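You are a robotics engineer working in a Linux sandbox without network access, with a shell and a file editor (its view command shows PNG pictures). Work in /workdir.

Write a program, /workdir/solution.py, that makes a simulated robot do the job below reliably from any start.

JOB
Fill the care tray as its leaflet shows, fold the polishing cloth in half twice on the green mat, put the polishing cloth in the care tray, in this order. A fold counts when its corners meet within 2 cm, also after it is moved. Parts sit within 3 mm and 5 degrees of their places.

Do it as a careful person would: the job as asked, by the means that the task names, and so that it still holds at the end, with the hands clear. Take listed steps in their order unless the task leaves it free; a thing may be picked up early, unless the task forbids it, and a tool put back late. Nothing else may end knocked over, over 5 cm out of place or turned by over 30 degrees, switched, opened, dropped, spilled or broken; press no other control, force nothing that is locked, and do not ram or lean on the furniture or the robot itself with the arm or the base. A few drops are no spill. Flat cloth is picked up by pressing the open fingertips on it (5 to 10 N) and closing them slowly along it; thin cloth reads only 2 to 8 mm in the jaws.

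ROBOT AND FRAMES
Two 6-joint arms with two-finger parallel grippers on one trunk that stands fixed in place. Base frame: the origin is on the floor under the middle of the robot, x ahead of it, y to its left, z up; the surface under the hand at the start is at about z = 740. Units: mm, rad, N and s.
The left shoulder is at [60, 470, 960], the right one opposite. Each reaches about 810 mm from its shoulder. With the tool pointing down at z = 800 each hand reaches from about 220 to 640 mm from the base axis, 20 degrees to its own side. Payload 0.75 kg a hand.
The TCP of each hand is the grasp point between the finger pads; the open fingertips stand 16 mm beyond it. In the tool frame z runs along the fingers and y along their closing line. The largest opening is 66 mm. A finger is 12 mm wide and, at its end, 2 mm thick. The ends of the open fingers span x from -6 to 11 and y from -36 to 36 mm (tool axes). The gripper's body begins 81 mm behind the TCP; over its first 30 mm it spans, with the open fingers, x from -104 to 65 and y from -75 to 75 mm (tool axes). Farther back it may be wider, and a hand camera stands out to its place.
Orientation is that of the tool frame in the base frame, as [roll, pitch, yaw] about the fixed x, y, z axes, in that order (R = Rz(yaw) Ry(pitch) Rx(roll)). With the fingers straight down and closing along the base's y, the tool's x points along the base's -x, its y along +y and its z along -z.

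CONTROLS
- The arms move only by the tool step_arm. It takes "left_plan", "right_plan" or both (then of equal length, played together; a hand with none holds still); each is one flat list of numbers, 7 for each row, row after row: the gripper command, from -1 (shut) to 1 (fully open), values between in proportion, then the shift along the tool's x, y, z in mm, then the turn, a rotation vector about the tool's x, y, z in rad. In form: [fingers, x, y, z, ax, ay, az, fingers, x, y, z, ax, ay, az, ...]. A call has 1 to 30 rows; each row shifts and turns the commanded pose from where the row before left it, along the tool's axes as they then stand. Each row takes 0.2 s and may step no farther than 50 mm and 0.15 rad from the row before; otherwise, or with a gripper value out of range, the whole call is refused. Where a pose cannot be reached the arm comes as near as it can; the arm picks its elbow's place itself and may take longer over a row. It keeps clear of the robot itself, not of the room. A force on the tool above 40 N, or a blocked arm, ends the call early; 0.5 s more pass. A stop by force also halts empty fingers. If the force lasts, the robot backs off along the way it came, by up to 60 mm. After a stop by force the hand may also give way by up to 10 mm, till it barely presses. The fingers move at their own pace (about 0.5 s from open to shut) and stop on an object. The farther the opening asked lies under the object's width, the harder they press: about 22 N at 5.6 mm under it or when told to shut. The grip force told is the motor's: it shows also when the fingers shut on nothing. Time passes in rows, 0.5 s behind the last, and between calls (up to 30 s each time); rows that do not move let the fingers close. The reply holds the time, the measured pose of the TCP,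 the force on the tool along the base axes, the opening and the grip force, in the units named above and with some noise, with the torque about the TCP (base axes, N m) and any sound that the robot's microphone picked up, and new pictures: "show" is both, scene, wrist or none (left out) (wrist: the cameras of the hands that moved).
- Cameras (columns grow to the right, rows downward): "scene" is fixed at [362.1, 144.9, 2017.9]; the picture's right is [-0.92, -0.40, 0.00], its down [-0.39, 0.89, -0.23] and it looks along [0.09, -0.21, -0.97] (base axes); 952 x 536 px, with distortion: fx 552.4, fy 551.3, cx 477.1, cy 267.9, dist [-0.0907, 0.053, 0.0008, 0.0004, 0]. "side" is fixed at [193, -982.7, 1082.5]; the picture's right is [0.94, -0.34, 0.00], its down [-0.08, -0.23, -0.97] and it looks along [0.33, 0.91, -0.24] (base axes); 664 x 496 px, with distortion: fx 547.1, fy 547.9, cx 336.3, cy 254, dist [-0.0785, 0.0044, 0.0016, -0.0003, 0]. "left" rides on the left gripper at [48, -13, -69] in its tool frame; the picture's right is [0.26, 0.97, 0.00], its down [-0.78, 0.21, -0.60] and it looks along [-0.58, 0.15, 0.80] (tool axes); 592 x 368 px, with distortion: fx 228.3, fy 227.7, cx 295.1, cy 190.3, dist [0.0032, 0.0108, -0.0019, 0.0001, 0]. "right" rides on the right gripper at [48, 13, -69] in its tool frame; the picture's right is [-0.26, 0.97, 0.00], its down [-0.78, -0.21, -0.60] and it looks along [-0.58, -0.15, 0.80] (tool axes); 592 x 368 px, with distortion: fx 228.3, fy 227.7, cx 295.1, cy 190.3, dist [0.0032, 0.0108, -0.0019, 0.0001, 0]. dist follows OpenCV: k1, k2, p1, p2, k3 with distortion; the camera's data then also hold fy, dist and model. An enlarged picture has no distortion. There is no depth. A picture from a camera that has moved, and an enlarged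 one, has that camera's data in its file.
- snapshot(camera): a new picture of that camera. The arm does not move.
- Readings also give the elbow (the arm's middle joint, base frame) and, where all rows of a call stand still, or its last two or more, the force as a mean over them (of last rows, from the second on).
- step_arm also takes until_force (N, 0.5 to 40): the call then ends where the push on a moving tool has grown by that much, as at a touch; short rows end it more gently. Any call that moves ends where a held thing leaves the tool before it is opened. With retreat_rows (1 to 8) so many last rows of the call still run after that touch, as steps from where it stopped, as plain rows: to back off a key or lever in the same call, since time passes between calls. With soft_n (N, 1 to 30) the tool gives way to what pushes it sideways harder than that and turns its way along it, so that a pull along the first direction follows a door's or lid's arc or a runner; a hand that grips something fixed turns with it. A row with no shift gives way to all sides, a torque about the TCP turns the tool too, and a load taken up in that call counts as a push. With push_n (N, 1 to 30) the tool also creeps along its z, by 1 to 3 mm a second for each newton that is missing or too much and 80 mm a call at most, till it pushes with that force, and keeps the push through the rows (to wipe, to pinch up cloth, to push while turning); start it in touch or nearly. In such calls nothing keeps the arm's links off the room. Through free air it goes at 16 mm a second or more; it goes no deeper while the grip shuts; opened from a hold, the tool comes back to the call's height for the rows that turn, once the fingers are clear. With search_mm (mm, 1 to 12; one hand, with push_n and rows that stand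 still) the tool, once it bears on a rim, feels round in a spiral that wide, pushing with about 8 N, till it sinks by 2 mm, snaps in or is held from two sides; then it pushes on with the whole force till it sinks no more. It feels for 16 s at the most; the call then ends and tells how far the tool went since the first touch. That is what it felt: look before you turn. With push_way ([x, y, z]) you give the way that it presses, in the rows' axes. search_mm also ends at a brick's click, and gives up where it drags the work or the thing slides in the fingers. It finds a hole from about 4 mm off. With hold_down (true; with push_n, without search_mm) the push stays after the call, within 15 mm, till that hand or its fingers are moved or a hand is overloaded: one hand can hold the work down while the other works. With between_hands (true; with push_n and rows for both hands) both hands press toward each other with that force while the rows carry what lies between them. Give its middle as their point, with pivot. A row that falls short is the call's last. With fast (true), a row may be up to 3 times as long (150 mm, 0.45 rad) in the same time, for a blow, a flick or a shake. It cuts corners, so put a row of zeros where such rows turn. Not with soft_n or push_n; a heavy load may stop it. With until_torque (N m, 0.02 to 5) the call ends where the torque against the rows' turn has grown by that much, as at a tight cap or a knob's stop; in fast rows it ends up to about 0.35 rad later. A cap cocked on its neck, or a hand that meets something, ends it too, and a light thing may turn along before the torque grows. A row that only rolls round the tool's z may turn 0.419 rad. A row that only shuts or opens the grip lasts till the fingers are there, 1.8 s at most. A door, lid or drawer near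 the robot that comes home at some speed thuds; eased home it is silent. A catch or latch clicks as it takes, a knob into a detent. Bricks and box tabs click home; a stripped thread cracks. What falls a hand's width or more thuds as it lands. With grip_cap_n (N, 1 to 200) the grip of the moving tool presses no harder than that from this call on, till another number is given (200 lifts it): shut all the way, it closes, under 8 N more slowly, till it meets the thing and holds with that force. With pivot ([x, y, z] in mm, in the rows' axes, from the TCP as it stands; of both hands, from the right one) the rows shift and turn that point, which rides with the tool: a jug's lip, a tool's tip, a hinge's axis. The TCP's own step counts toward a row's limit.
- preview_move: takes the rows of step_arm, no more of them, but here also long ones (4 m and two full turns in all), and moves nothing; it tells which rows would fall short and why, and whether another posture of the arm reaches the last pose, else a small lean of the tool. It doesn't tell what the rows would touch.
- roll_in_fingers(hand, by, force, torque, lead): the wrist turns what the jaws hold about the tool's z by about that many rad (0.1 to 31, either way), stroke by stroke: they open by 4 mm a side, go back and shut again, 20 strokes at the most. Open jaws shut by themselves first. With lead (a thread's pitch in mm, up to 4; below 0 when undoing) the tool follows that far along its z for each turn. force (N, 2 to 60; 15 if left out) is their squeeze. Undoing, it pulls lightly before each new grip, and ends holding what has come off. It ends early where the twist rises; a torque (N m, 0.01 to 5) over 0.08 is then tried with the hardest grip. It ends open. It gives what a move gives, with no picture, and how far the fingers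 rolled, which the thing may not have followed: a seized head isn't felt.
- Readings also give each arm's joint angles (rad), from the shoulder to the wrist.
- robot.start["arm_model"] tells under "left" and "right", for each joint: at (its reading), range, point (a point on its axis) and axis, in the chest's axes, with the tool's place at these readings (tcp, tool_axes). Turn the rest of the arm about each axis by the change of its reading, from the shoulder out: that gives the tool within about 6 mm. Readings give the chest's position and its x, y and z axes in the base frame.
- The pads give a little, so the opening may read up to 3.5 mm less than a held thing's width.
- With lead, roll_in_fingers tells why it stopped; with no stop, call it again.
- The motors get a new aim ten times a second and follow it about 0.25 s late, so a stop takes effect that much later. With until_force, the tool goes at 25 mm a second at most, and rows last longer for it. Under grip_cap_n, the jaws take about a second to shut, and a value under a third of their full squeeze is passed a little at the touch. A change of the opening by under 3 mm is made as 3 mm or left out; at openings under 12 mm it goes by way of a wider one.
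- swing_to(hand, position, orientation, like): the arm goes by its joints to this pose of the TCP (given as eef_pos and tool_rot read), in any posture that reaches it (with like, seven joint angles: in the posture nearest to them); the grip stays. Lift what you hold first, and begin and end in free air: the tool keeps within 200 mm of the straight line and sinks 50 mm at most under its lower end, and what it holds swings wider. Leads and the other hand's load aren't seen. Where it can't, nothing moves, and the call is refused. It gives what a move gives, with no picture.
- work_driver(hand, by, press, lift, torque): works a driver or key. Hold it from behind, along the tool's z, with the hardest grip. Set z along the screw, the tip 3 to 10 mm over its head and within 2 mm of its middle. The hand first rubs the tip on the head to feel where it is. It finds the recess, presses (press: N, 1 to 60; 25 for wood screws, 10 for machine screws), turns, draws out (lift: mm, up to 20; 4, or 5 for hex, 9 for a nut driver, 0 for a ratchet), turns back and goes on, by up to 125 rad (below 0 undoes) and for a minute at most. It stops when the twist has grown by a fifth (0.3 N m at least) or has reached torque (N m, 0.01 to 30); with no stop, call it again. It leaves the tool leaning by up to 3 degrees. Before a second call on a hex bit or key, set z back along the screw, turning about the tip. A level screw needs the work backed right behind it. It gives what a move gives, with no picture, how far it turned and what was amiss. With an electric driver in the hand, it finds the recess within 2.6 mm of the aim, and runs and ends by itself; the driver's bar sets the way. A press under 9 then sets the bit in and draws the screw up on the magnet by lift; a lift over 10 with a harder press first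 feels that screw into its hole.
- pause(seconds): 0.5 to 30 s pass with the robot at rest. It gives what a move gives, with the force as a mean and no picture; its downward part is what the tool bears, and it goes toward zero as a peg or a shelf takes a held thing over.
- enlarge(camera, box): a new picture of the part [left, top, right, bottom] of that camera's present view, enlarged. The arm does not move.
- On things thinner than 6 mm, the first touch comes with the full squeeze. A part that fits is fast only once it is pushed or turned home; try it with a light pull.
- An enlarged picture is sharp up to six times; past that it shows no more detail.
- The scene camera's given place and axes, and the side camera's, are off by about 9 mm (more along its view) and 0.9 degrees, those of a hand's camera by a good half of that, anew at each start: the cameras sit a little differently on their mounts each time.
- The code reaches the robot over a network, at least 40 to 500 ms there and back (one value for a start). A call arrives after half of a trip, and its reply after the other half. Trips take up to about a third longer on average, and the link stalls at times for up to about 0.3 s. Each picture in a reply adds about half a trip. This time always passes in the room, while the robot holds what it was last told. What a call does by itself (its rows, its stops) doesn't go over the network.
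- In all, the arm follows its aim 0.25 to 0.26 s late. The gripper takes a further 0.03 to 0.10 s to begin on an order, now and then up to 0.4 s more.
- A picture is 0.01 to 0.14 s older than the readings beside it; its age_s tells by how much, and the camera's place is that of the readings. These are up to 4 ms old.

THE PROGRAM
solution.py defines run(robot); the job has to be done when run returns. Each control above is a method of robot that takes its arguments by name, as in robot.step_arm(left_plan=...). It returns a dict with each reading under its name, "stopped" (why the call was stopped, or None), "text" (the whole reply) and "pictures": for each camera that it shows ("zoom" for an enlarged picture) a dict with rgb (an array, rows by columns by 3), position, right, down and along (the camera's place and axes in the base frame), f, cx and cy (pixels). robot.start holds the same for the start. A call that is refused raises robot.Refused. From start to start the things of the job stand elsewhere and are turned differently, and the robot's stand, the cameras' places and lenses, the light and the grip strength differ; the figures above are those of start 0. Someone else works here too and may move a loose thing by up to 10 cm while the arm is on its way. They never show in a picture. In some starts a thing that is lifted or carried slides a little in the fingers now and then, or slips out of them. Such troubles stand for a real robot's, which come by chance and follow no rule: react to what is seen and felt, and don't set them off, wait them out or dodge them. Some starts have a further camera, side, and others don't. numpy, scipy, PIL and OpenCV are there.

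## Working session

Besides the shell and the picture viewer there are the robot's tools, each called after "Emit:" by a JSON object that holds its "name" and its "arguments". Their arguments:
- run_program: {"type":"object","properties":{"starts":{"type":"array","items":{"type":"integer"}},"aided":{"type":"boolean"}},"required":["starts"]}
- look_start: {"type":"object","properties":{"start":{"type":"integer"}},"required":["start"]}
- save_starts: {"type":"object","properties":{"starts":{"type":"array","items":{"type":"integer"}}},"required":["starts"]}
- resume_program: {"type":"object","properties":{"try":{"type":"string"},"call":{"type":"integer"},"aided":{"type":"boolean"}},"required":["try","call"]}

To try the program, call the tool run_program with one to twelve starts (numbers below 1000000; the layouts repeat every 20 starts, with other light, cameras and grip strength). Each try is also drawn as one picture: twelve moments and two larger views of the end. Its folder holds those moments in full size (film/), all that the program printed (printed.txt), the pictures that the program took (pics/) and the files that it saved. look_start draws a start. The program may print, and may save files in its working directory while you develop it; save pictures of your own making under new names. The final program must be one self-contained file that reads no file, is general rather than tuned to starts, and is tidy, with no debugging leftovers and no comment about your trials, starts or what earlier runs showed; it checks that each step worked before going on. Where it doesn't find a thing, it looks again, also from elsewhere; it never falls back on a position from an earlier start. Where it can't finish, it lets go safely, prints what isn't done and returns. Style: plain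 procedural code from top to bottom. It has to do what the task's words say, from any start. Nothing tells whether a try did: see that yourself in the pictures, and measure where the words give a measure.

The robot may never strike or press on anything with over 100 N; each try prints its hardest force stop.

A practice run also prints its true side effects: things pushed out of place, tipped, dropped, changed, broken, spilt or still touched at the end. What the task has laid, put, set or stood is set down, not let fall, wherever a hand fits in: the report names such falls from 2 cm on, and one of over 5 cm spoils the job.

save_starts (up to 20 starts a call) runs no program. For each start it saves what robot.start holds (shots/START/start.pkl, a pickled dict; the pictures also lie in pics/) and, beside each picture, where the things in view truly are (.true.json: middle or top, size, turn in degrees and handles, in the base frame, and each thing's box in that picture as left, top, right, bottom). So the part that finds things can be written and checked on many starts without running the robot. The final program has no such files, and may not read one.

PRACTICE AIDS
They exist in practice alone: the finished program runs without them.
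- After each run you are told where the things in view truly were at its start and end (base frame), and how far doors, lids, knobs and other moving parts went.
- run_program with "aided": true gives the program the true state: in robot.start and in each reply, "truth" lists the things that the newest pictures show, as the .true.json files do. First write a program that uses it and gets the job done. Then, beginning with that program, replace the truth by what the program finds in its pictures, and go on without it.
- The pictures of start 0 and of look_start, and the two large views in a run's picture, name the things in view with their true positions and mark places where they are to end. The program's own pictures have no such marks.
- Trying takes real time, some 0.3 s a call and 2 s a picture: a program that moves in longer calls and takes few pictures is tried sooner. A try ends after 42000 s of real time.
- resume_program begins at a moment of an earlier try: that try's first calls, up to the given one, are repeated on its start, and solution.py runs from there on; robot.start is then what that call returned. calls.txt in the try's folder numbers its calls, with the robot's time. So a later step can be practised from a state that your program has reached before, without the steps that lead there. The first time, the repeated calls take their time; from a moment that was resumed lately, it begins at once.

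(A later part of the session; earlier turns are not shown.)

```bash
cd /workdir && cat s1_arm.py && cat devhook.py && cat tt.sh nn.sh && cat d97.py && cat q31.py
```

```text
# ---------------------------------------------------------------- the arms

def make_arm(start, hand):
    model = start["arm_model"][hand]
    chest = frame(start["chest position"], squared_up(np.array(start["chest axes"]).T))
    tool = chest @ frame(model["tcp"], squared_up(np.array(model["tool_axes"]).T))
    points = carry(chest, model["point"])[MOVING_JOINTS]
    return SimpleNamespace(
        at=np.array(model["at"])[MOVING_JOINTS], limits=np.array(model["range"])[MOVING_JOINTS],
        points=points, axes=unit(np.array(model["axis"])[MOVING_JOINTS] @ chest[:3, :3].T),
        tip=tool @ frame(TIP), shoulder=points[1], lead=np.zeros(6), gap=OPEN, lens=None, last_look=None,
        holds=None, held=None, load=0.0, trail=[], barred=[])


def chain(arm, joints):
    """The tip's pose at these joint angles, with each joint's point and axis."""
    pose, points, axes = np.eye(4), [], []
    for point, axis, angle in zip(arm.points, arm.axes, joints - arm.at):
        points.append(carry(pose, point))
        axes.append(pose[:3, :3] @ axis)
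        rotation = turn(axis * angle)
        pose = pose @ frame(point - rotation @ point, rotation)
    return pose @ arm.tip, np.array(points), np.array(axes)


def joint_twists(pose, points, axes):
    return np.vstack([np.cross(axes, pose[:3, 3] - points).T, axes.T])


def levers(pose, points, axes):
    """The lever of the weight about each joint, in units of 300 mm."""
    weights = np.array([points[4]] * 3 + [pose[:3, 3]] * 3)
    return (np.cross(weights - points, -UP) * axes).sum(1) / 300


def solve_joints(arm, goal, joints, true_pose=None):
    scale = np.array([1, 1, 1, 200, 200, 200.0])
    for _ in range(25):
        pose, points, axes = chain(arm, joints)
        error = difference(goal, true_pose(joints) if true_pose else pose) * scale
        if np.abs(error).max() < 0.01:
            break
        twists = joint_twists(pose, points, axes) * scale[:, None]
        step = np.linalg.solve(twists.T @ twists + 25 * np.eye(6), twists.T @ error)
        joints = joints + step * min(1, 0.4 / np.abs(step).max())
    return joints


def read_pose(w, hand):
    axes = Rotation.from_euler("xyz", w.reading[hand + "_tool_rot"]).as_matrix()
    return frame(w.reading[hand + "_eef_pos"], axes) @ frame(TIP)


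def read_joints(w, hand):
    return solve_joints(w.arms[hand], read_pose(w, hand), np.array(w.reading[hand + "_joint angles"])[MOVING_JOINTS])


def true_pose(w, hand, joints=None):
    """Where the tip really is at these readings, by the errors that the pictures have shown."""
    arm, errors = w.arms[hand], w.state[ARM[hand]]
    joints = read_joints(w, hand) if joints is None else joints
    bend = np.r_[0, errors[6:8], 0, errors[8], 0] * levers(*chain(arm, joints))
    pose = shifted(chain(arm, joints + errors[:6] + bend)[0], errors[9:12])
    return nudged(pose @ nudged(np.eye(4), errors[12:18]), errors[18:24])


def error_twists(w, hand, joints):
    """How the tip's true pose changes with each of that arm's errors."""
    pose, points, axes = chain(w.arms[hand], joints)
    twists = joint_twists(pose, points, axes)
    bends = (twists * levers(pose, points, axes))[:, [1, 2, 4]]
    return np.hstack([twists, bends, np.eye(6)[:, :3], np.kron(np.eye(2), pose[:3, :3]), np.eye(6)])


def reach_to_spare(w, hand, pose, twisted=False):
    """How far the arm is from being stretched out at this pose; -1 if its wrist could not take it.

    The forearm may roll by more than a right angle only if `twisted` allows it."""
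    arm = w.arms[hand]
    if any(np.linalg.norm(difference(pose, barred) * [1, 1, 0, 250, 250, 250]) < 60 for barred in arm.barred):
        return -1
    upper, fore, tool = np.linalg.norm(np.diff(np.vstack([arm.points[[1, 2, 4]], arm.tip[:3, 3]]), axis=0), axis=1)
    to_wrist = pose[:3, 3] - tool * pose[:3, 2] - arm.shoulder
    span, out = np.linalg.norm(to_wrist), heading(bearing(to_wrist))
    if not 190 < span < upper + fore or to_wrist @ out < 150 or to_wrist[0] + arm.shoulder[0] < TRUNK_FRONT:
        return -1
    slope = np.arcsin(to_wrist[2] / span) - np.arccos((span ** 2 + fore ** 2 - upper ** 2) / (2 * span * fore))
    forearm = out * np.cos(slope) + UP * np.sin(slope)
    hinge, bend = unit(np.cross(forearm, pose[:3, 2])), np.arccos(forearm @ pose[:3, 2])
    least_bend, least_hinge = (0.2, -0.9) if twisted else (0.3, 0)
    fits = least_bend < bend < 1.9 and hinge @ np.cross(UP, out) > least_hinge and hinge @ pose[:3, 1] > -0.88
    return upper + fore - span if fits else -1


def within_reach(w, hand, pose):
    return reach_to_spare(w, hand, pose) > 12


def call(w, control, **arguments):
    reply = getattr(w.robot, control)(**arguments)
    if "left_eef_pos" in reply:
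        w.reading = reply
    return reply


def aim_of(arm, joints, lead):
    """The TCP pose to ask for so that the soft joints come to rest at these angles."""
    return chain(arm, joints + lead - DROOP * levers(*chain(arm, joints)))[0] @ frame(-TIP)


def friction(arm, joints):
    return FRICTION + LOAD_FRICTION * np.abs(levers(*chain(arm, joints)))


def joints_for(w, hand, pose, near):
    return solve_joints(w.arms[hand], pose, near, lambda angles: true_pose(w, hand, angles))


def plan_rows(w, hand, poses, gaps, presses):
    """Rows that lead the tip through these true poses; for each, the joints' aim and their run one way.

    In free air each joint is aimed ahead by its friction. A pressing hand would only skid from that."""
    arm, joints, rows, states = w.arms[hand], read_joints(w, hand), [], []
    lead, run = arm.lead, np.zeros(6)
    aim = aim_of(arm, joints, lead)
    for pose, gap in zip(poses, gaps):
        following = joints_for(w, hand, pose, joints)
        change, band = following - joints, friction(arm, following)
        lead = lead if presses else np.clip(lead + 3 * change, -band, band)
        run = np.where(run * change < 0, change, run + change)
        step = np.linalg.inv(aim) @ aim_of(arm, following, lead)
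        shift, rotation = step[:3, 3], turn_of(step[:3, :3])
        share = min(1, 49 / (np.linalg.norm(shift) + 1e-9), 0.148 / (np.linalg.norm(rotation) + 1e-9))
        rows += [float(value) for value in (2 * gap / OPEN - 1, *(shift * share), *(rotation * share))]
        aim, joints = aim @ frame(shift * share, turn(rotation * share)), following
        states.append((joints + lead, run, float(gap)))
    return rows, states


def note_lead(w, hand, aimed, run):
    """A joint that has been running trails its aim by its friction; one that stuck, by what is read."""
    joints = read_joints(w, hand)
    band = friction(w.arms[hand], joints)
    stuck = np.clip(aimed - joints, -1.5 * band, 1.5 * band)
    w.arms[hand].lead = np.where(np.abs(run) > 0.7 * band + np.radians(0.3), np.sign(run) * band, stuck)


def check_grip(w, hand):
    arm = w.arms[hand]
    if w.reading[hand + "_finger_gap"] < 0.4 * arm.load:
        name, arm.holds, arm.load = arm.holds, None, 0.0
        if name:
            w.parts[name] = frame([*(true_pose(w, hand) @ arm.held)[:2, 3], bench_z(w)])
        raise Setback(f"the {name or 'cloth'} slipped out of the {hand} hand")


def play(w, tracks, gaps=None, **options):
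    """Move through the poses of each hand's track, one a row. Returns whether a touch ended the move.

    A call that presses begins with a few still rows, in which the push builds up."""
    count, done, presses = len(next(iter(tracks.values()))), 0, "push_n" in options
    gaps = {hand: np.broadcast_to((gaps or {}).get(hand, w.arms[hand].gap), count) for hand in tracks}
    while done < count:
        size = count - done if count - done <= 30 else min(30, (count - done + 1) // 2)
        rows = ([done] * 4 * presses + list(range(done, done + size)))[:30]
        plans = {hand: plan_rows(w, hand, [track[k] for k in rows], gaps[hand][rows], presses)
                 for hand, track in tracks.items()}
        reply = call(w, "step_arm", show="none", **{hand + "_plan": plans[hand][0] for hand in plans}, **options)
        stopped, short = reply["stopped"], re.search(r"out of reach.*?row (\d+)", reply["text"])
        row = re.search(r"row (\d+)", stopped or "") or short
        if short: note('   !! short', len(w.robot.log), reply['text'][short.start():][:140])  # DEV
        last = int(np.clip(int(row[1]) if row else len(rows), 1, len(rows))) - 1
        for hand, (_, states) in plans.items():
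            aimed, run, w.arms[hand].gap = states[last]
            w.arms[hand].trail += tracks[hand][done:rows[last] + 1]
            note_lead(w, hand, aimed, run)
        for hand in tracks:
            check_grip(w, hand)
        if stopped and "left the tool" not in stopped and not presses:
            if "until_force" in options:
                return True
            raise Setback(stopped)
        done = rows[last] + 1
        for hand in tracks if short and done == count else ():
            if np.linalg.norm((true_pose(w, hand) - tracks[hand][-1])[:3, 3]) > 15:
                w.arms[hand].barred.append(tracks[hand][-1])
                raise Setback(f"a pose was out of the {hand} hand's reach")
    return False


def glide(w, paths, stride=30.0, gaps=None, **options):
    """Go along straight pieces through each hand's list of poses, easing in and out."""
    paths = {hand: [true_pose(w, hand)] + list(poses) for hand, poses in paths.items()}
    steps = {hand: [difference(b, a) for a, b in zip(poses, poses[1:])] for hand, poses in paths.items()}
    lengths = np.max([[max(np.linalg.norm(step[:3]) / stride, np.linalg.norm(step[3:]) / 0.1, 1e-6) for step in own]
                      for own in steps.values()], axis=0)
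    marks = np.r_[0, np.cumsum(lengths)]
    pace = np.ones(int(np.ceil(marks[-1])) + (2 if marks[-1] > 1.5 else 0))
    pace[[0, -1]] = 0.4
    along = np.cumsum(pace) / pace.sum() * marks[-1]
    pieces = np.clip(np.searchsorted(marks, along) - 1, 0, len(lengths) - 1)
    shares = (along - marks[pieces]) / lengths[pieces]
    tracks = {hand: [nudged(paths[hand][k], steps[hand][k] * share) for k, share in zip(pieces, shares)]
              for hand in paths}
    return play(w, tracks, gaps, **options)


def set_gap(w, gaps, **options):
    """Take each hand's fingers through its list of openings, one a row, while the arms stand still."""
    plans = {hand + "_plan": [float(value) for gap in series for value in (2 * gap / OPEN - 1, 0, 0, 0, 0, 0, 0)]
             for hand, series in gaps.items()}
    if call(w, "step_arm", show="none", **plans, **options)["stopped"]:
        call(w, "step_arm", show="none", **{name: plan[-7:] * 3 for name, plan in plans.items()})
    for hand, series in gaps.items():
        w.arms[hand].gap, w.arms[hand].load = float(series[-1]), 0.0


def park_pose(w, hand):
    return frame(w.arms[hand].shoulder + [200, 110 * SIDE[hand], 30], hand_axes(0.0))




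# ================================================================ development only
import pickle as _pickle, time as _time, traceback as _tb
np.set_printoptions(precision=2, suppress=True, linewidth=170)
import builtins as _b
def note(*a): _b.print(*a, file=open('notes.txt', 'a'))
class _Logger:
    def __init__(s, robot):
        s._r = robot; s.start = robot.start; s.Refused = robot.Refused; s.log = [('start', {}, s._pack(robot.start))]
    def _pack(s, r):
        d = dict(r); d['pictures'] = {}
        for c, p in (r.get('pictures') or {}).items():
            p = dict(p); p['png'] = cv2.imencode('.png', p.pop('rgb')[:, :, ::-1], [cv2.IMWRITE_PNG_COMPRESSION, 1])[1]; d['pictures'][c] = p
        return d
    def __getattr__(s, name):
        def f(**kw):
            r = getattr(s._r, name)(**kw)
            if r.get('stopped') and 'as was asked' not in r['stopped']: note('   !!', len(s.log), r['stopped'][:110])
            s.log.append((name, kw, s._pack(r))); return r
        return f
def _truth(r): return {t['name'].replace('touch up ', '').replace('filler ', '') + ('_top' if 'top' in t else ''): t for t in r.get('truth', [])}
_run = run
def run(robot):
    if getattr(robot, 'replaying', False) is True: return _run(robot)
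    lg = _Logger(robot); t = _time.process_time()
    try: _run(lg)
    except Exception: _tb.print_exc()
    finally:
        _pickle.dump(lg.log, open('log.pkl', 'wb')); print('cpu', round(_time.process_time() - t, 1))
def _save(w, name):
    d = dict(vars(w)); n = len(w.robot.log) - 1 + getattr(w, 'calls0', 0); d.pop('robot'); d.pop('reading'); d['calls0'] = n
    _pickle.dump(d, open(f'ckpt_{name}.pkl', 'wb')); note('checkpoint', name, 'after call', n)
def _load(robot, run, name):
    import glob
    w = SimpleNamespace(**_pickle.load(open(glob.glob(f'/workdir/runs/{run}/ckpt_{name}.pkl')[0], 'rb')))
    w.robot, w.reading = robot, robot.start
    for a in w.arms.values(): vars(a).setdefault('holds', None); vars(a).setdefault('held', None); vars(a).setdefault('load', 0.0); vars(a).setdefault('barred', []); vars(a).setdefault('trail', [])
    for v in w.lenses.values(): vars(v).setdefault('size', np.array(v.hidden.shape[::-1]))
    vars(w).setdefault('first_look', w.lenses['scene']); vars(w).setdefault('scooped', False); vars(w).setdefault('unfoldings', 0); vars(w).setdefault('squared', False); vars(w).setdefault('casts', {}); vars(w).setdefault('misses', [])
    return w
def _snap(w, cam='scene', around=None):
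    if around is None: return call(w, 'snapshot', camera=cam)
    v = make_view(w.sidepic, cam) if cam == 'side' else w.lenses[cam]
    v.pose = v.told
    px = project(v, around); size = np.array(v.rgb.shape[1::-1]); half = size / 2 * np.clip((np.ptp(px, axis=0) / size).max(), 1 / 6, 0.9)
    mid = np.clip((px.min(0) + px.max(0)) / 2, half, size - half)
    return call(w, 'enlarge', camera=cam, box=[float(x) for x in np.r_[mid - half, mid + half]])
def _state(w, hands=HANDS):
    return ' '.join(f"{h[0]}: p{true_pose(w, h)[:3, 3].round(1)} F{np.array(w.reading[h + '_force'])} gap {w.reading[h + '_finger_gap']} {w.reading[h + '_finger_force']}" for h in hands)
def _mine(w, r, p):
    m = _truth(r).get('green mat_top'); w.true_mat = m['top'] if m else w.true_mat
    return carry(mat_pose(w), np.array(p, float) - w.true_mat + [0, 0, 2])
def _corners(w, tag=''):
    r = _snap(w, 'scene', carry(mat_pose(w), oblong((0, -100, 0), (200, 330), 2)[:, 0])); c = _truth(r).get('polishing cloth')
    if c is None: note(tag, 'cloth not seen'); return None
    C = _mine(w, r, c['own_corners']); w.hull = _mine(w, r, c['corners']); note(tag, C.round().astype(int).tolist(), 'hull', w.hull[:, :2].round().astype(int).tolist(), c['top_z'], c['lies_open']); return C
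def _side(w):
    if w.sidepic is not None: _snap(w, 'side', carry(mat_pose(w), oblong((0, -100, 50), (200, 200), 2)[:, 0]))

def _last_truth(w):
    for _, _, r in w.robot.log[::-1]:
        if r.get('pictures'): return r
def _judge(w, tag, snap=False):
    if 'truth' not in w.robot.start: return
    if snap: _snap(w, 'scene', carry(mat_pose(w), oblong((0, 0, 0), (200, 220), 2)[:, 0]))
    r = _last_truth(w); c = _truth(r).get('polishing cloth')
    if c is None: note(tag, 'cloth not seen'); return
    C = _mine(w, r, c['own_corners']); d = lambda a, b: (C[a] - C[b]).round().astype(int).tolist(); n = lambda a, b: round(float(np.linalg.norm(C[a] - C[b])))
    if tag.startswith('SHAPE'): note(tag, C.round().astype(int).tolist(), 'top', c['top_z'], c['lies_open'])
    elif tag == 'FOLD1': note(tag, 'gaps', n(0, 3), n(1, 2), d(0, 3), d(1, 2), 'top', c['top_z'])
    else: note(tag, 'worst', max(n(a, b) for a in range(4) for b in range(a)), 'from FR: NR', d(1, 2), 'NL', d(0, 2), 'FL', d(3, 2), 'top', c['top_z'])
    if tag == 'BAY': note('   hull in bay', (carry(np.linalg.inv(tray_pose(w)), _mine(w, r, c['corners']))[:, :2] - [BAY_MIDDLE, 0]).round().tolist())
def _hang(w):
    if 'truth' not in w.robot.start: return
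    r = _snap(w, 'scene', carry(mat_pose(w), oblong((0, 0, 80), (200, 220), 2)[:, 0])); c = _truth(r).get('polishing cloth')
    if c is None: return
    C = _mine(w, r, c['own_corners']); note('   HANG near, far', [round(true_pose(w, h)[2, 3] - C[k, 2]) for h, k in (('left', 0), ('left', 3), ('right', 1), ('right', 2))])
def _fake(w):
    w.seated = list(PARTS); w.parts = {n: hole_pose(w, n) for n in PARTS}
    for _, _, r in w.robot.log:
        m = _truth(r).get('green mat_top')
        if m: w.true_mat = m['top']

def _film(w, hand):
    if not getattr(w, 'film', False): return
    p = true_pose(w, hand)[:3, 3]; note('   film', _state(w, [hand]))
    _snap(w, 'side', np.array([p + (x, y, z) for x in (-110, 110) for y in (-60, 60) for z in (min(-90, 730 - p[2]), 50)])); _snap(w, hand); _judge(w, '   now')
def _sidepic(w):
    import json
    d = json.load(open('/workdir/runs/033_start12/pics/000_side.json')); L = _pickle.load(open('/workdir/runs/033_start12/log.pkl', 'rb'))
    p = dict(L[0][2]['pictures']['side']); p['rgb'] = cv2.imdecode(p['png'], 1); w.sidepic = p; w.film = True

def _start_no():
    import os
    return int(os.getcwd().split('start')[-1].split('_')[0])
def _own(w):
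    r = _snap(w, 'scene', carry(mat_pose(w), oblong((-60, 0, 0), (140, 200), 2)[:, 0])); c = _truth(r).get('polishing cloth')
    return _mine(w, r, c['own_corners'])

def _close0(w, hand):
    if getattr(w, 'close', False): look(w, hand, carry(true_pose(w, hand), [(x, y, 0) for x in (-25, 25) for y in (-45, 45)]))

_PEEKS = []
def _peek(w, hand, edge, inward, v):
    _PEEKS.append((edge, inward, v.pose, v.focal, v.centre, v.rgb, v.hidden, w.casts[hand])); _pickle.dump(_PEEKS, open('peeks.pkl', 'wb'))
def _shot(w, hand):
    look(w, hand, carry(true_pose(w, hand), [(x, y, z) for x in (-25, 25) for y in (-70, 70) for z in (-10, 40)]))
def _limit(w):
    T = _truth(w.robot.start); m = w.true_mat; lim = 99
    for n, t in T.items():
        if n in PARTS and t['centre'][0] < m[0] + 25 + max(0, 467 - m[0]) - 30 + t['size'][0] / 2: lim = min(lim, t['centre'][1] - t['size'][0] / 2 - 5 - (m[1] + 150))
    w.pull_limit = lim; note('pull limit', lim)

_RIDGES = []
def _ridge(w, hand):
    v = look(w, hand, carry(true_pose(w, hand), [(x, y, 0) for x in (-10, 35) for y in (-30, 30)]))
    _RIDGES.append((hand, true_pose(w, hand), v.pose, v.focal, v.centre, cv2.imencode('.png', v.rgb)[1], np.packbits(v.hidden), w.casts[hand])); _pickle.dump(_RIDGES, open('ridges.pkl', 'wb'))

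_CORN = []
def _keep_corner(w, v, corner, tag):
    r = _last_truth(w); c = _truth(r).get('polishing cloth') if r else None
    C = carry(np.linalg.inv(corner), _mine(w, r, c['own_corners'])) if c else None
    _CORN.append(dict(tag=tag, kind='y90', corner=corner, pose=v.pose, focal=v.focal, centre=v.centre, png=cv2.imencode('.png', v.rgb)[1], hidden=np.packbits(v.hidden), cast=w.casts[v.name], C=C))
    _pickle.dump(_CORN, open('corn.pkl', 'wb'))
    if c: note('   corner', C[:, :2].round().astype(int).tolist())

if '_close' not in globals(): _close = _close0

class _Hybrid:
    """Replays the logged replies of calls first+1..last, then hands over to the robot."""
    def __init__(s, robot, run, first, last):
        L = _pickle.load(open(f'/workdir/runs/{run}/log.pkl', 'rb')); s._r, s.Refused, s.log = robot, robot.Refused, robot.log
        un = lambda r: dict(r, pictures={c: dict(p, rgb=cv2.imdecode(p['png'], 1)[:, :, ::-1]) for c, p in r['pictures'].items()})
        s.todo = [(n, un(r)) for n, _, r in L[first + 1:last + 1]]; s.start = dict(un(L[first][2]), truth=L[0][2].get('truth', []))
    def __getattr__(s, name):
        def f(**kw):
            if s.todo:
                n, r = s.todo.pop(0); assert n == name, (n, name); return r
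            return getattr(s._r, name)(**kw)
        return f
def _hybrid(robot, run, step):
    import re as _re
    w = _load(robot, run, step); L = _pickle.load(open(f'/workdir/runs/{run}/log.pkl', 'rb'))
    last = min(range(w.calls0, len(L)), key=lambda k: abs(L[k][2].get('time_s', -1e9) - robot.start['time_s'])); note('hybrid', w.calls0, last)
    w.robot = _Hybrid(robot, run, w.calls0, last); w.reading = next(L[k][2] for k in range(w.calls0, 0, -1) if 'left_eef_pos' in L[k][2])
    return w

_make_view = make_view
def make_view(picture, name):
    v = _make_view(picture, name); v.rgb = np.ascontiguousarray(picture["rgb"][:, :, :3]); return v
def _stage(w, shape):
    if not (shape == 'folded twice' and w.squared): _judge(w, {'folded once': 'FOLD1', 'folded twice': 'FOLD2', 'in the tray': 'BAY'}.get(shape, 'SHAPE ' + shape))
    _save(w, shape.split()[-1] + str(w.unfoldings) + 's' * w.scooped + 'q' * w.squared)
#!/bin/bash
# compact whole-job summary
cd /workdir; n=$(ls runs | tail -1 | cut -d_ -f1); for d in runs/${1:-$n}_*; do
echo -n "${d##*start} seat$(grep -c 'checkpoint step[2-8] ' $d/notes.txt) "
grep -E 'FOLD|swept|lifted|BAY|SETBACK|overhang|layers|limit|!! short' $d/notes.txt | sed -E 's/ top [0-9.]+//; s/from FR: //; s/swept \[ *(\S+) +(\S+) *\].*/sw\2/; s/(FOLD1) gaps ([0-9]+ [0-9]+).*/F1 \2/; s/, /,/g; s/carry: lean ([0-9]+).0 overhang/| oh/; s/lifted /l/; s/SETBACK the /!/; s/SETBACK /!/; s/worst //; s/layers.*shift (\[.*\]) apart/sh\1 ap/; s/!! [0-9]+ stopped.*limit.*/FORCE/; s/!! short.*/SHORT/; s/FOLD2/F2/; s/N[RL] |FL //g' | tr '\n' ' ' | tr -s ' '; grep -E "Error|Stopped|could not" $d/printed.txt | cut -c1-120 | tr '\n' ' '; echo; done
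#!/bin/bash
# notes of the newest run (all its starts), filtered by an optional pattern
cd /workdir; n=$(ls runs | tail -1 | cut -d_ -f1); for d in runs/${2:-$n}_*; do echo "== $d"; grep -E "${1:-.}" $d/notes.txt | cut -c1-190; grep -E "Error|Stuck|Setback|not done" $d/printed.txt | cut -c1-160; done
import sys,pickle,cv2,numpy as np
from montage import montage
ims=[];lab=[]
for a in sys.argv[2:]:
    d,k0,k1=a.split(':'); L=pickle.load(open(f"runs/{d.replace('_','_start')}/log.pkl",'rb'))
    for k in range(int(k0),min(int(k1)+1,len(L))):
        if L[k][0]!='enlarge': continue
        for c,p in L[k][2]['pictures'].items():
            im=cv2.imdecode(p['png'],1); s=min(480/im.shape[1],300/im.shape[0]); ims.append(cv2.resize(im,None,fx=s,fy=s,interpolation=cv2.INTER_AREA)); lab.append(f"{d[-3:]} {k} {L[k][1]['camera']}")
montage(ims,int(sys.argv[1]),'v/a.png',labels=lab); print(len(ims))


def run(robot):
    n = _start_no(); w = _load(robot, f'122_start{n}', 'step12'); w.robot.start.setdefault('truth', [])
    hand = 'right'; arm = w.arms[hand]; arm.load, arm.gap = w.reading['right_finger_gap'], 0.0
    inward = w.leftward; edge = w.lower_edge + w.overhang * inward; far = np.cross(inward, UP)
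    here = true_pose(w, hand); arm.trail = [shifted(here, -UP * 15 - inward * 4), here]
    def peek(tag):
        v = look(w, hand, carry(true_pose(w, hand), [(x, y, 0) for x in (-15, 90) for y in (-70, 70)])); _peek(w, hand, edge, inward, v)
        note(tag, _state(w, [hand])); _judge(w, tag)
    for again in range(2):
        if again:
            corners, points = see_cloth(w); _judge(w, 'FOLD2 back')
            edge = on_outline(points, corners[[1, 2]].mean(0) + far, inward) + w.overhang * inward
            scoop(w, hand, points, edge, inward, hand_axes(bearing(inward) - np.pi / 2, 0), 4, SCOOP_OPENING)
        peek('15')
        for along, z, tilt in [(45, 30, 20), (60, 30, 35), (85, 35, 25), (85, 35, 0)]:
            glide(w, {hand: [frame(edge + along * inward + UP * z, hand_axes(bearing(inward) - np.pi / 2, 0, np.radians(tilt)))]}, 15)
            peek(f'{along} {z} {tilt}')
        put_cloth_back(w)
    see_cloth(w); _judge(w, 'FOLD2 back')
```

```bash
cd /workdir; ls runs 2>/dev/null | tail -5; ls -d */ | head -30
```

```text
126_start608
126_start609
126_start610
126_start611
126_start612
__pycache__/
bak/
bak104/
bak105/
bak106/
bak108/
bak116/
bak121/
bak126/
pics/
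runs/
shots/
start0/
v/
```

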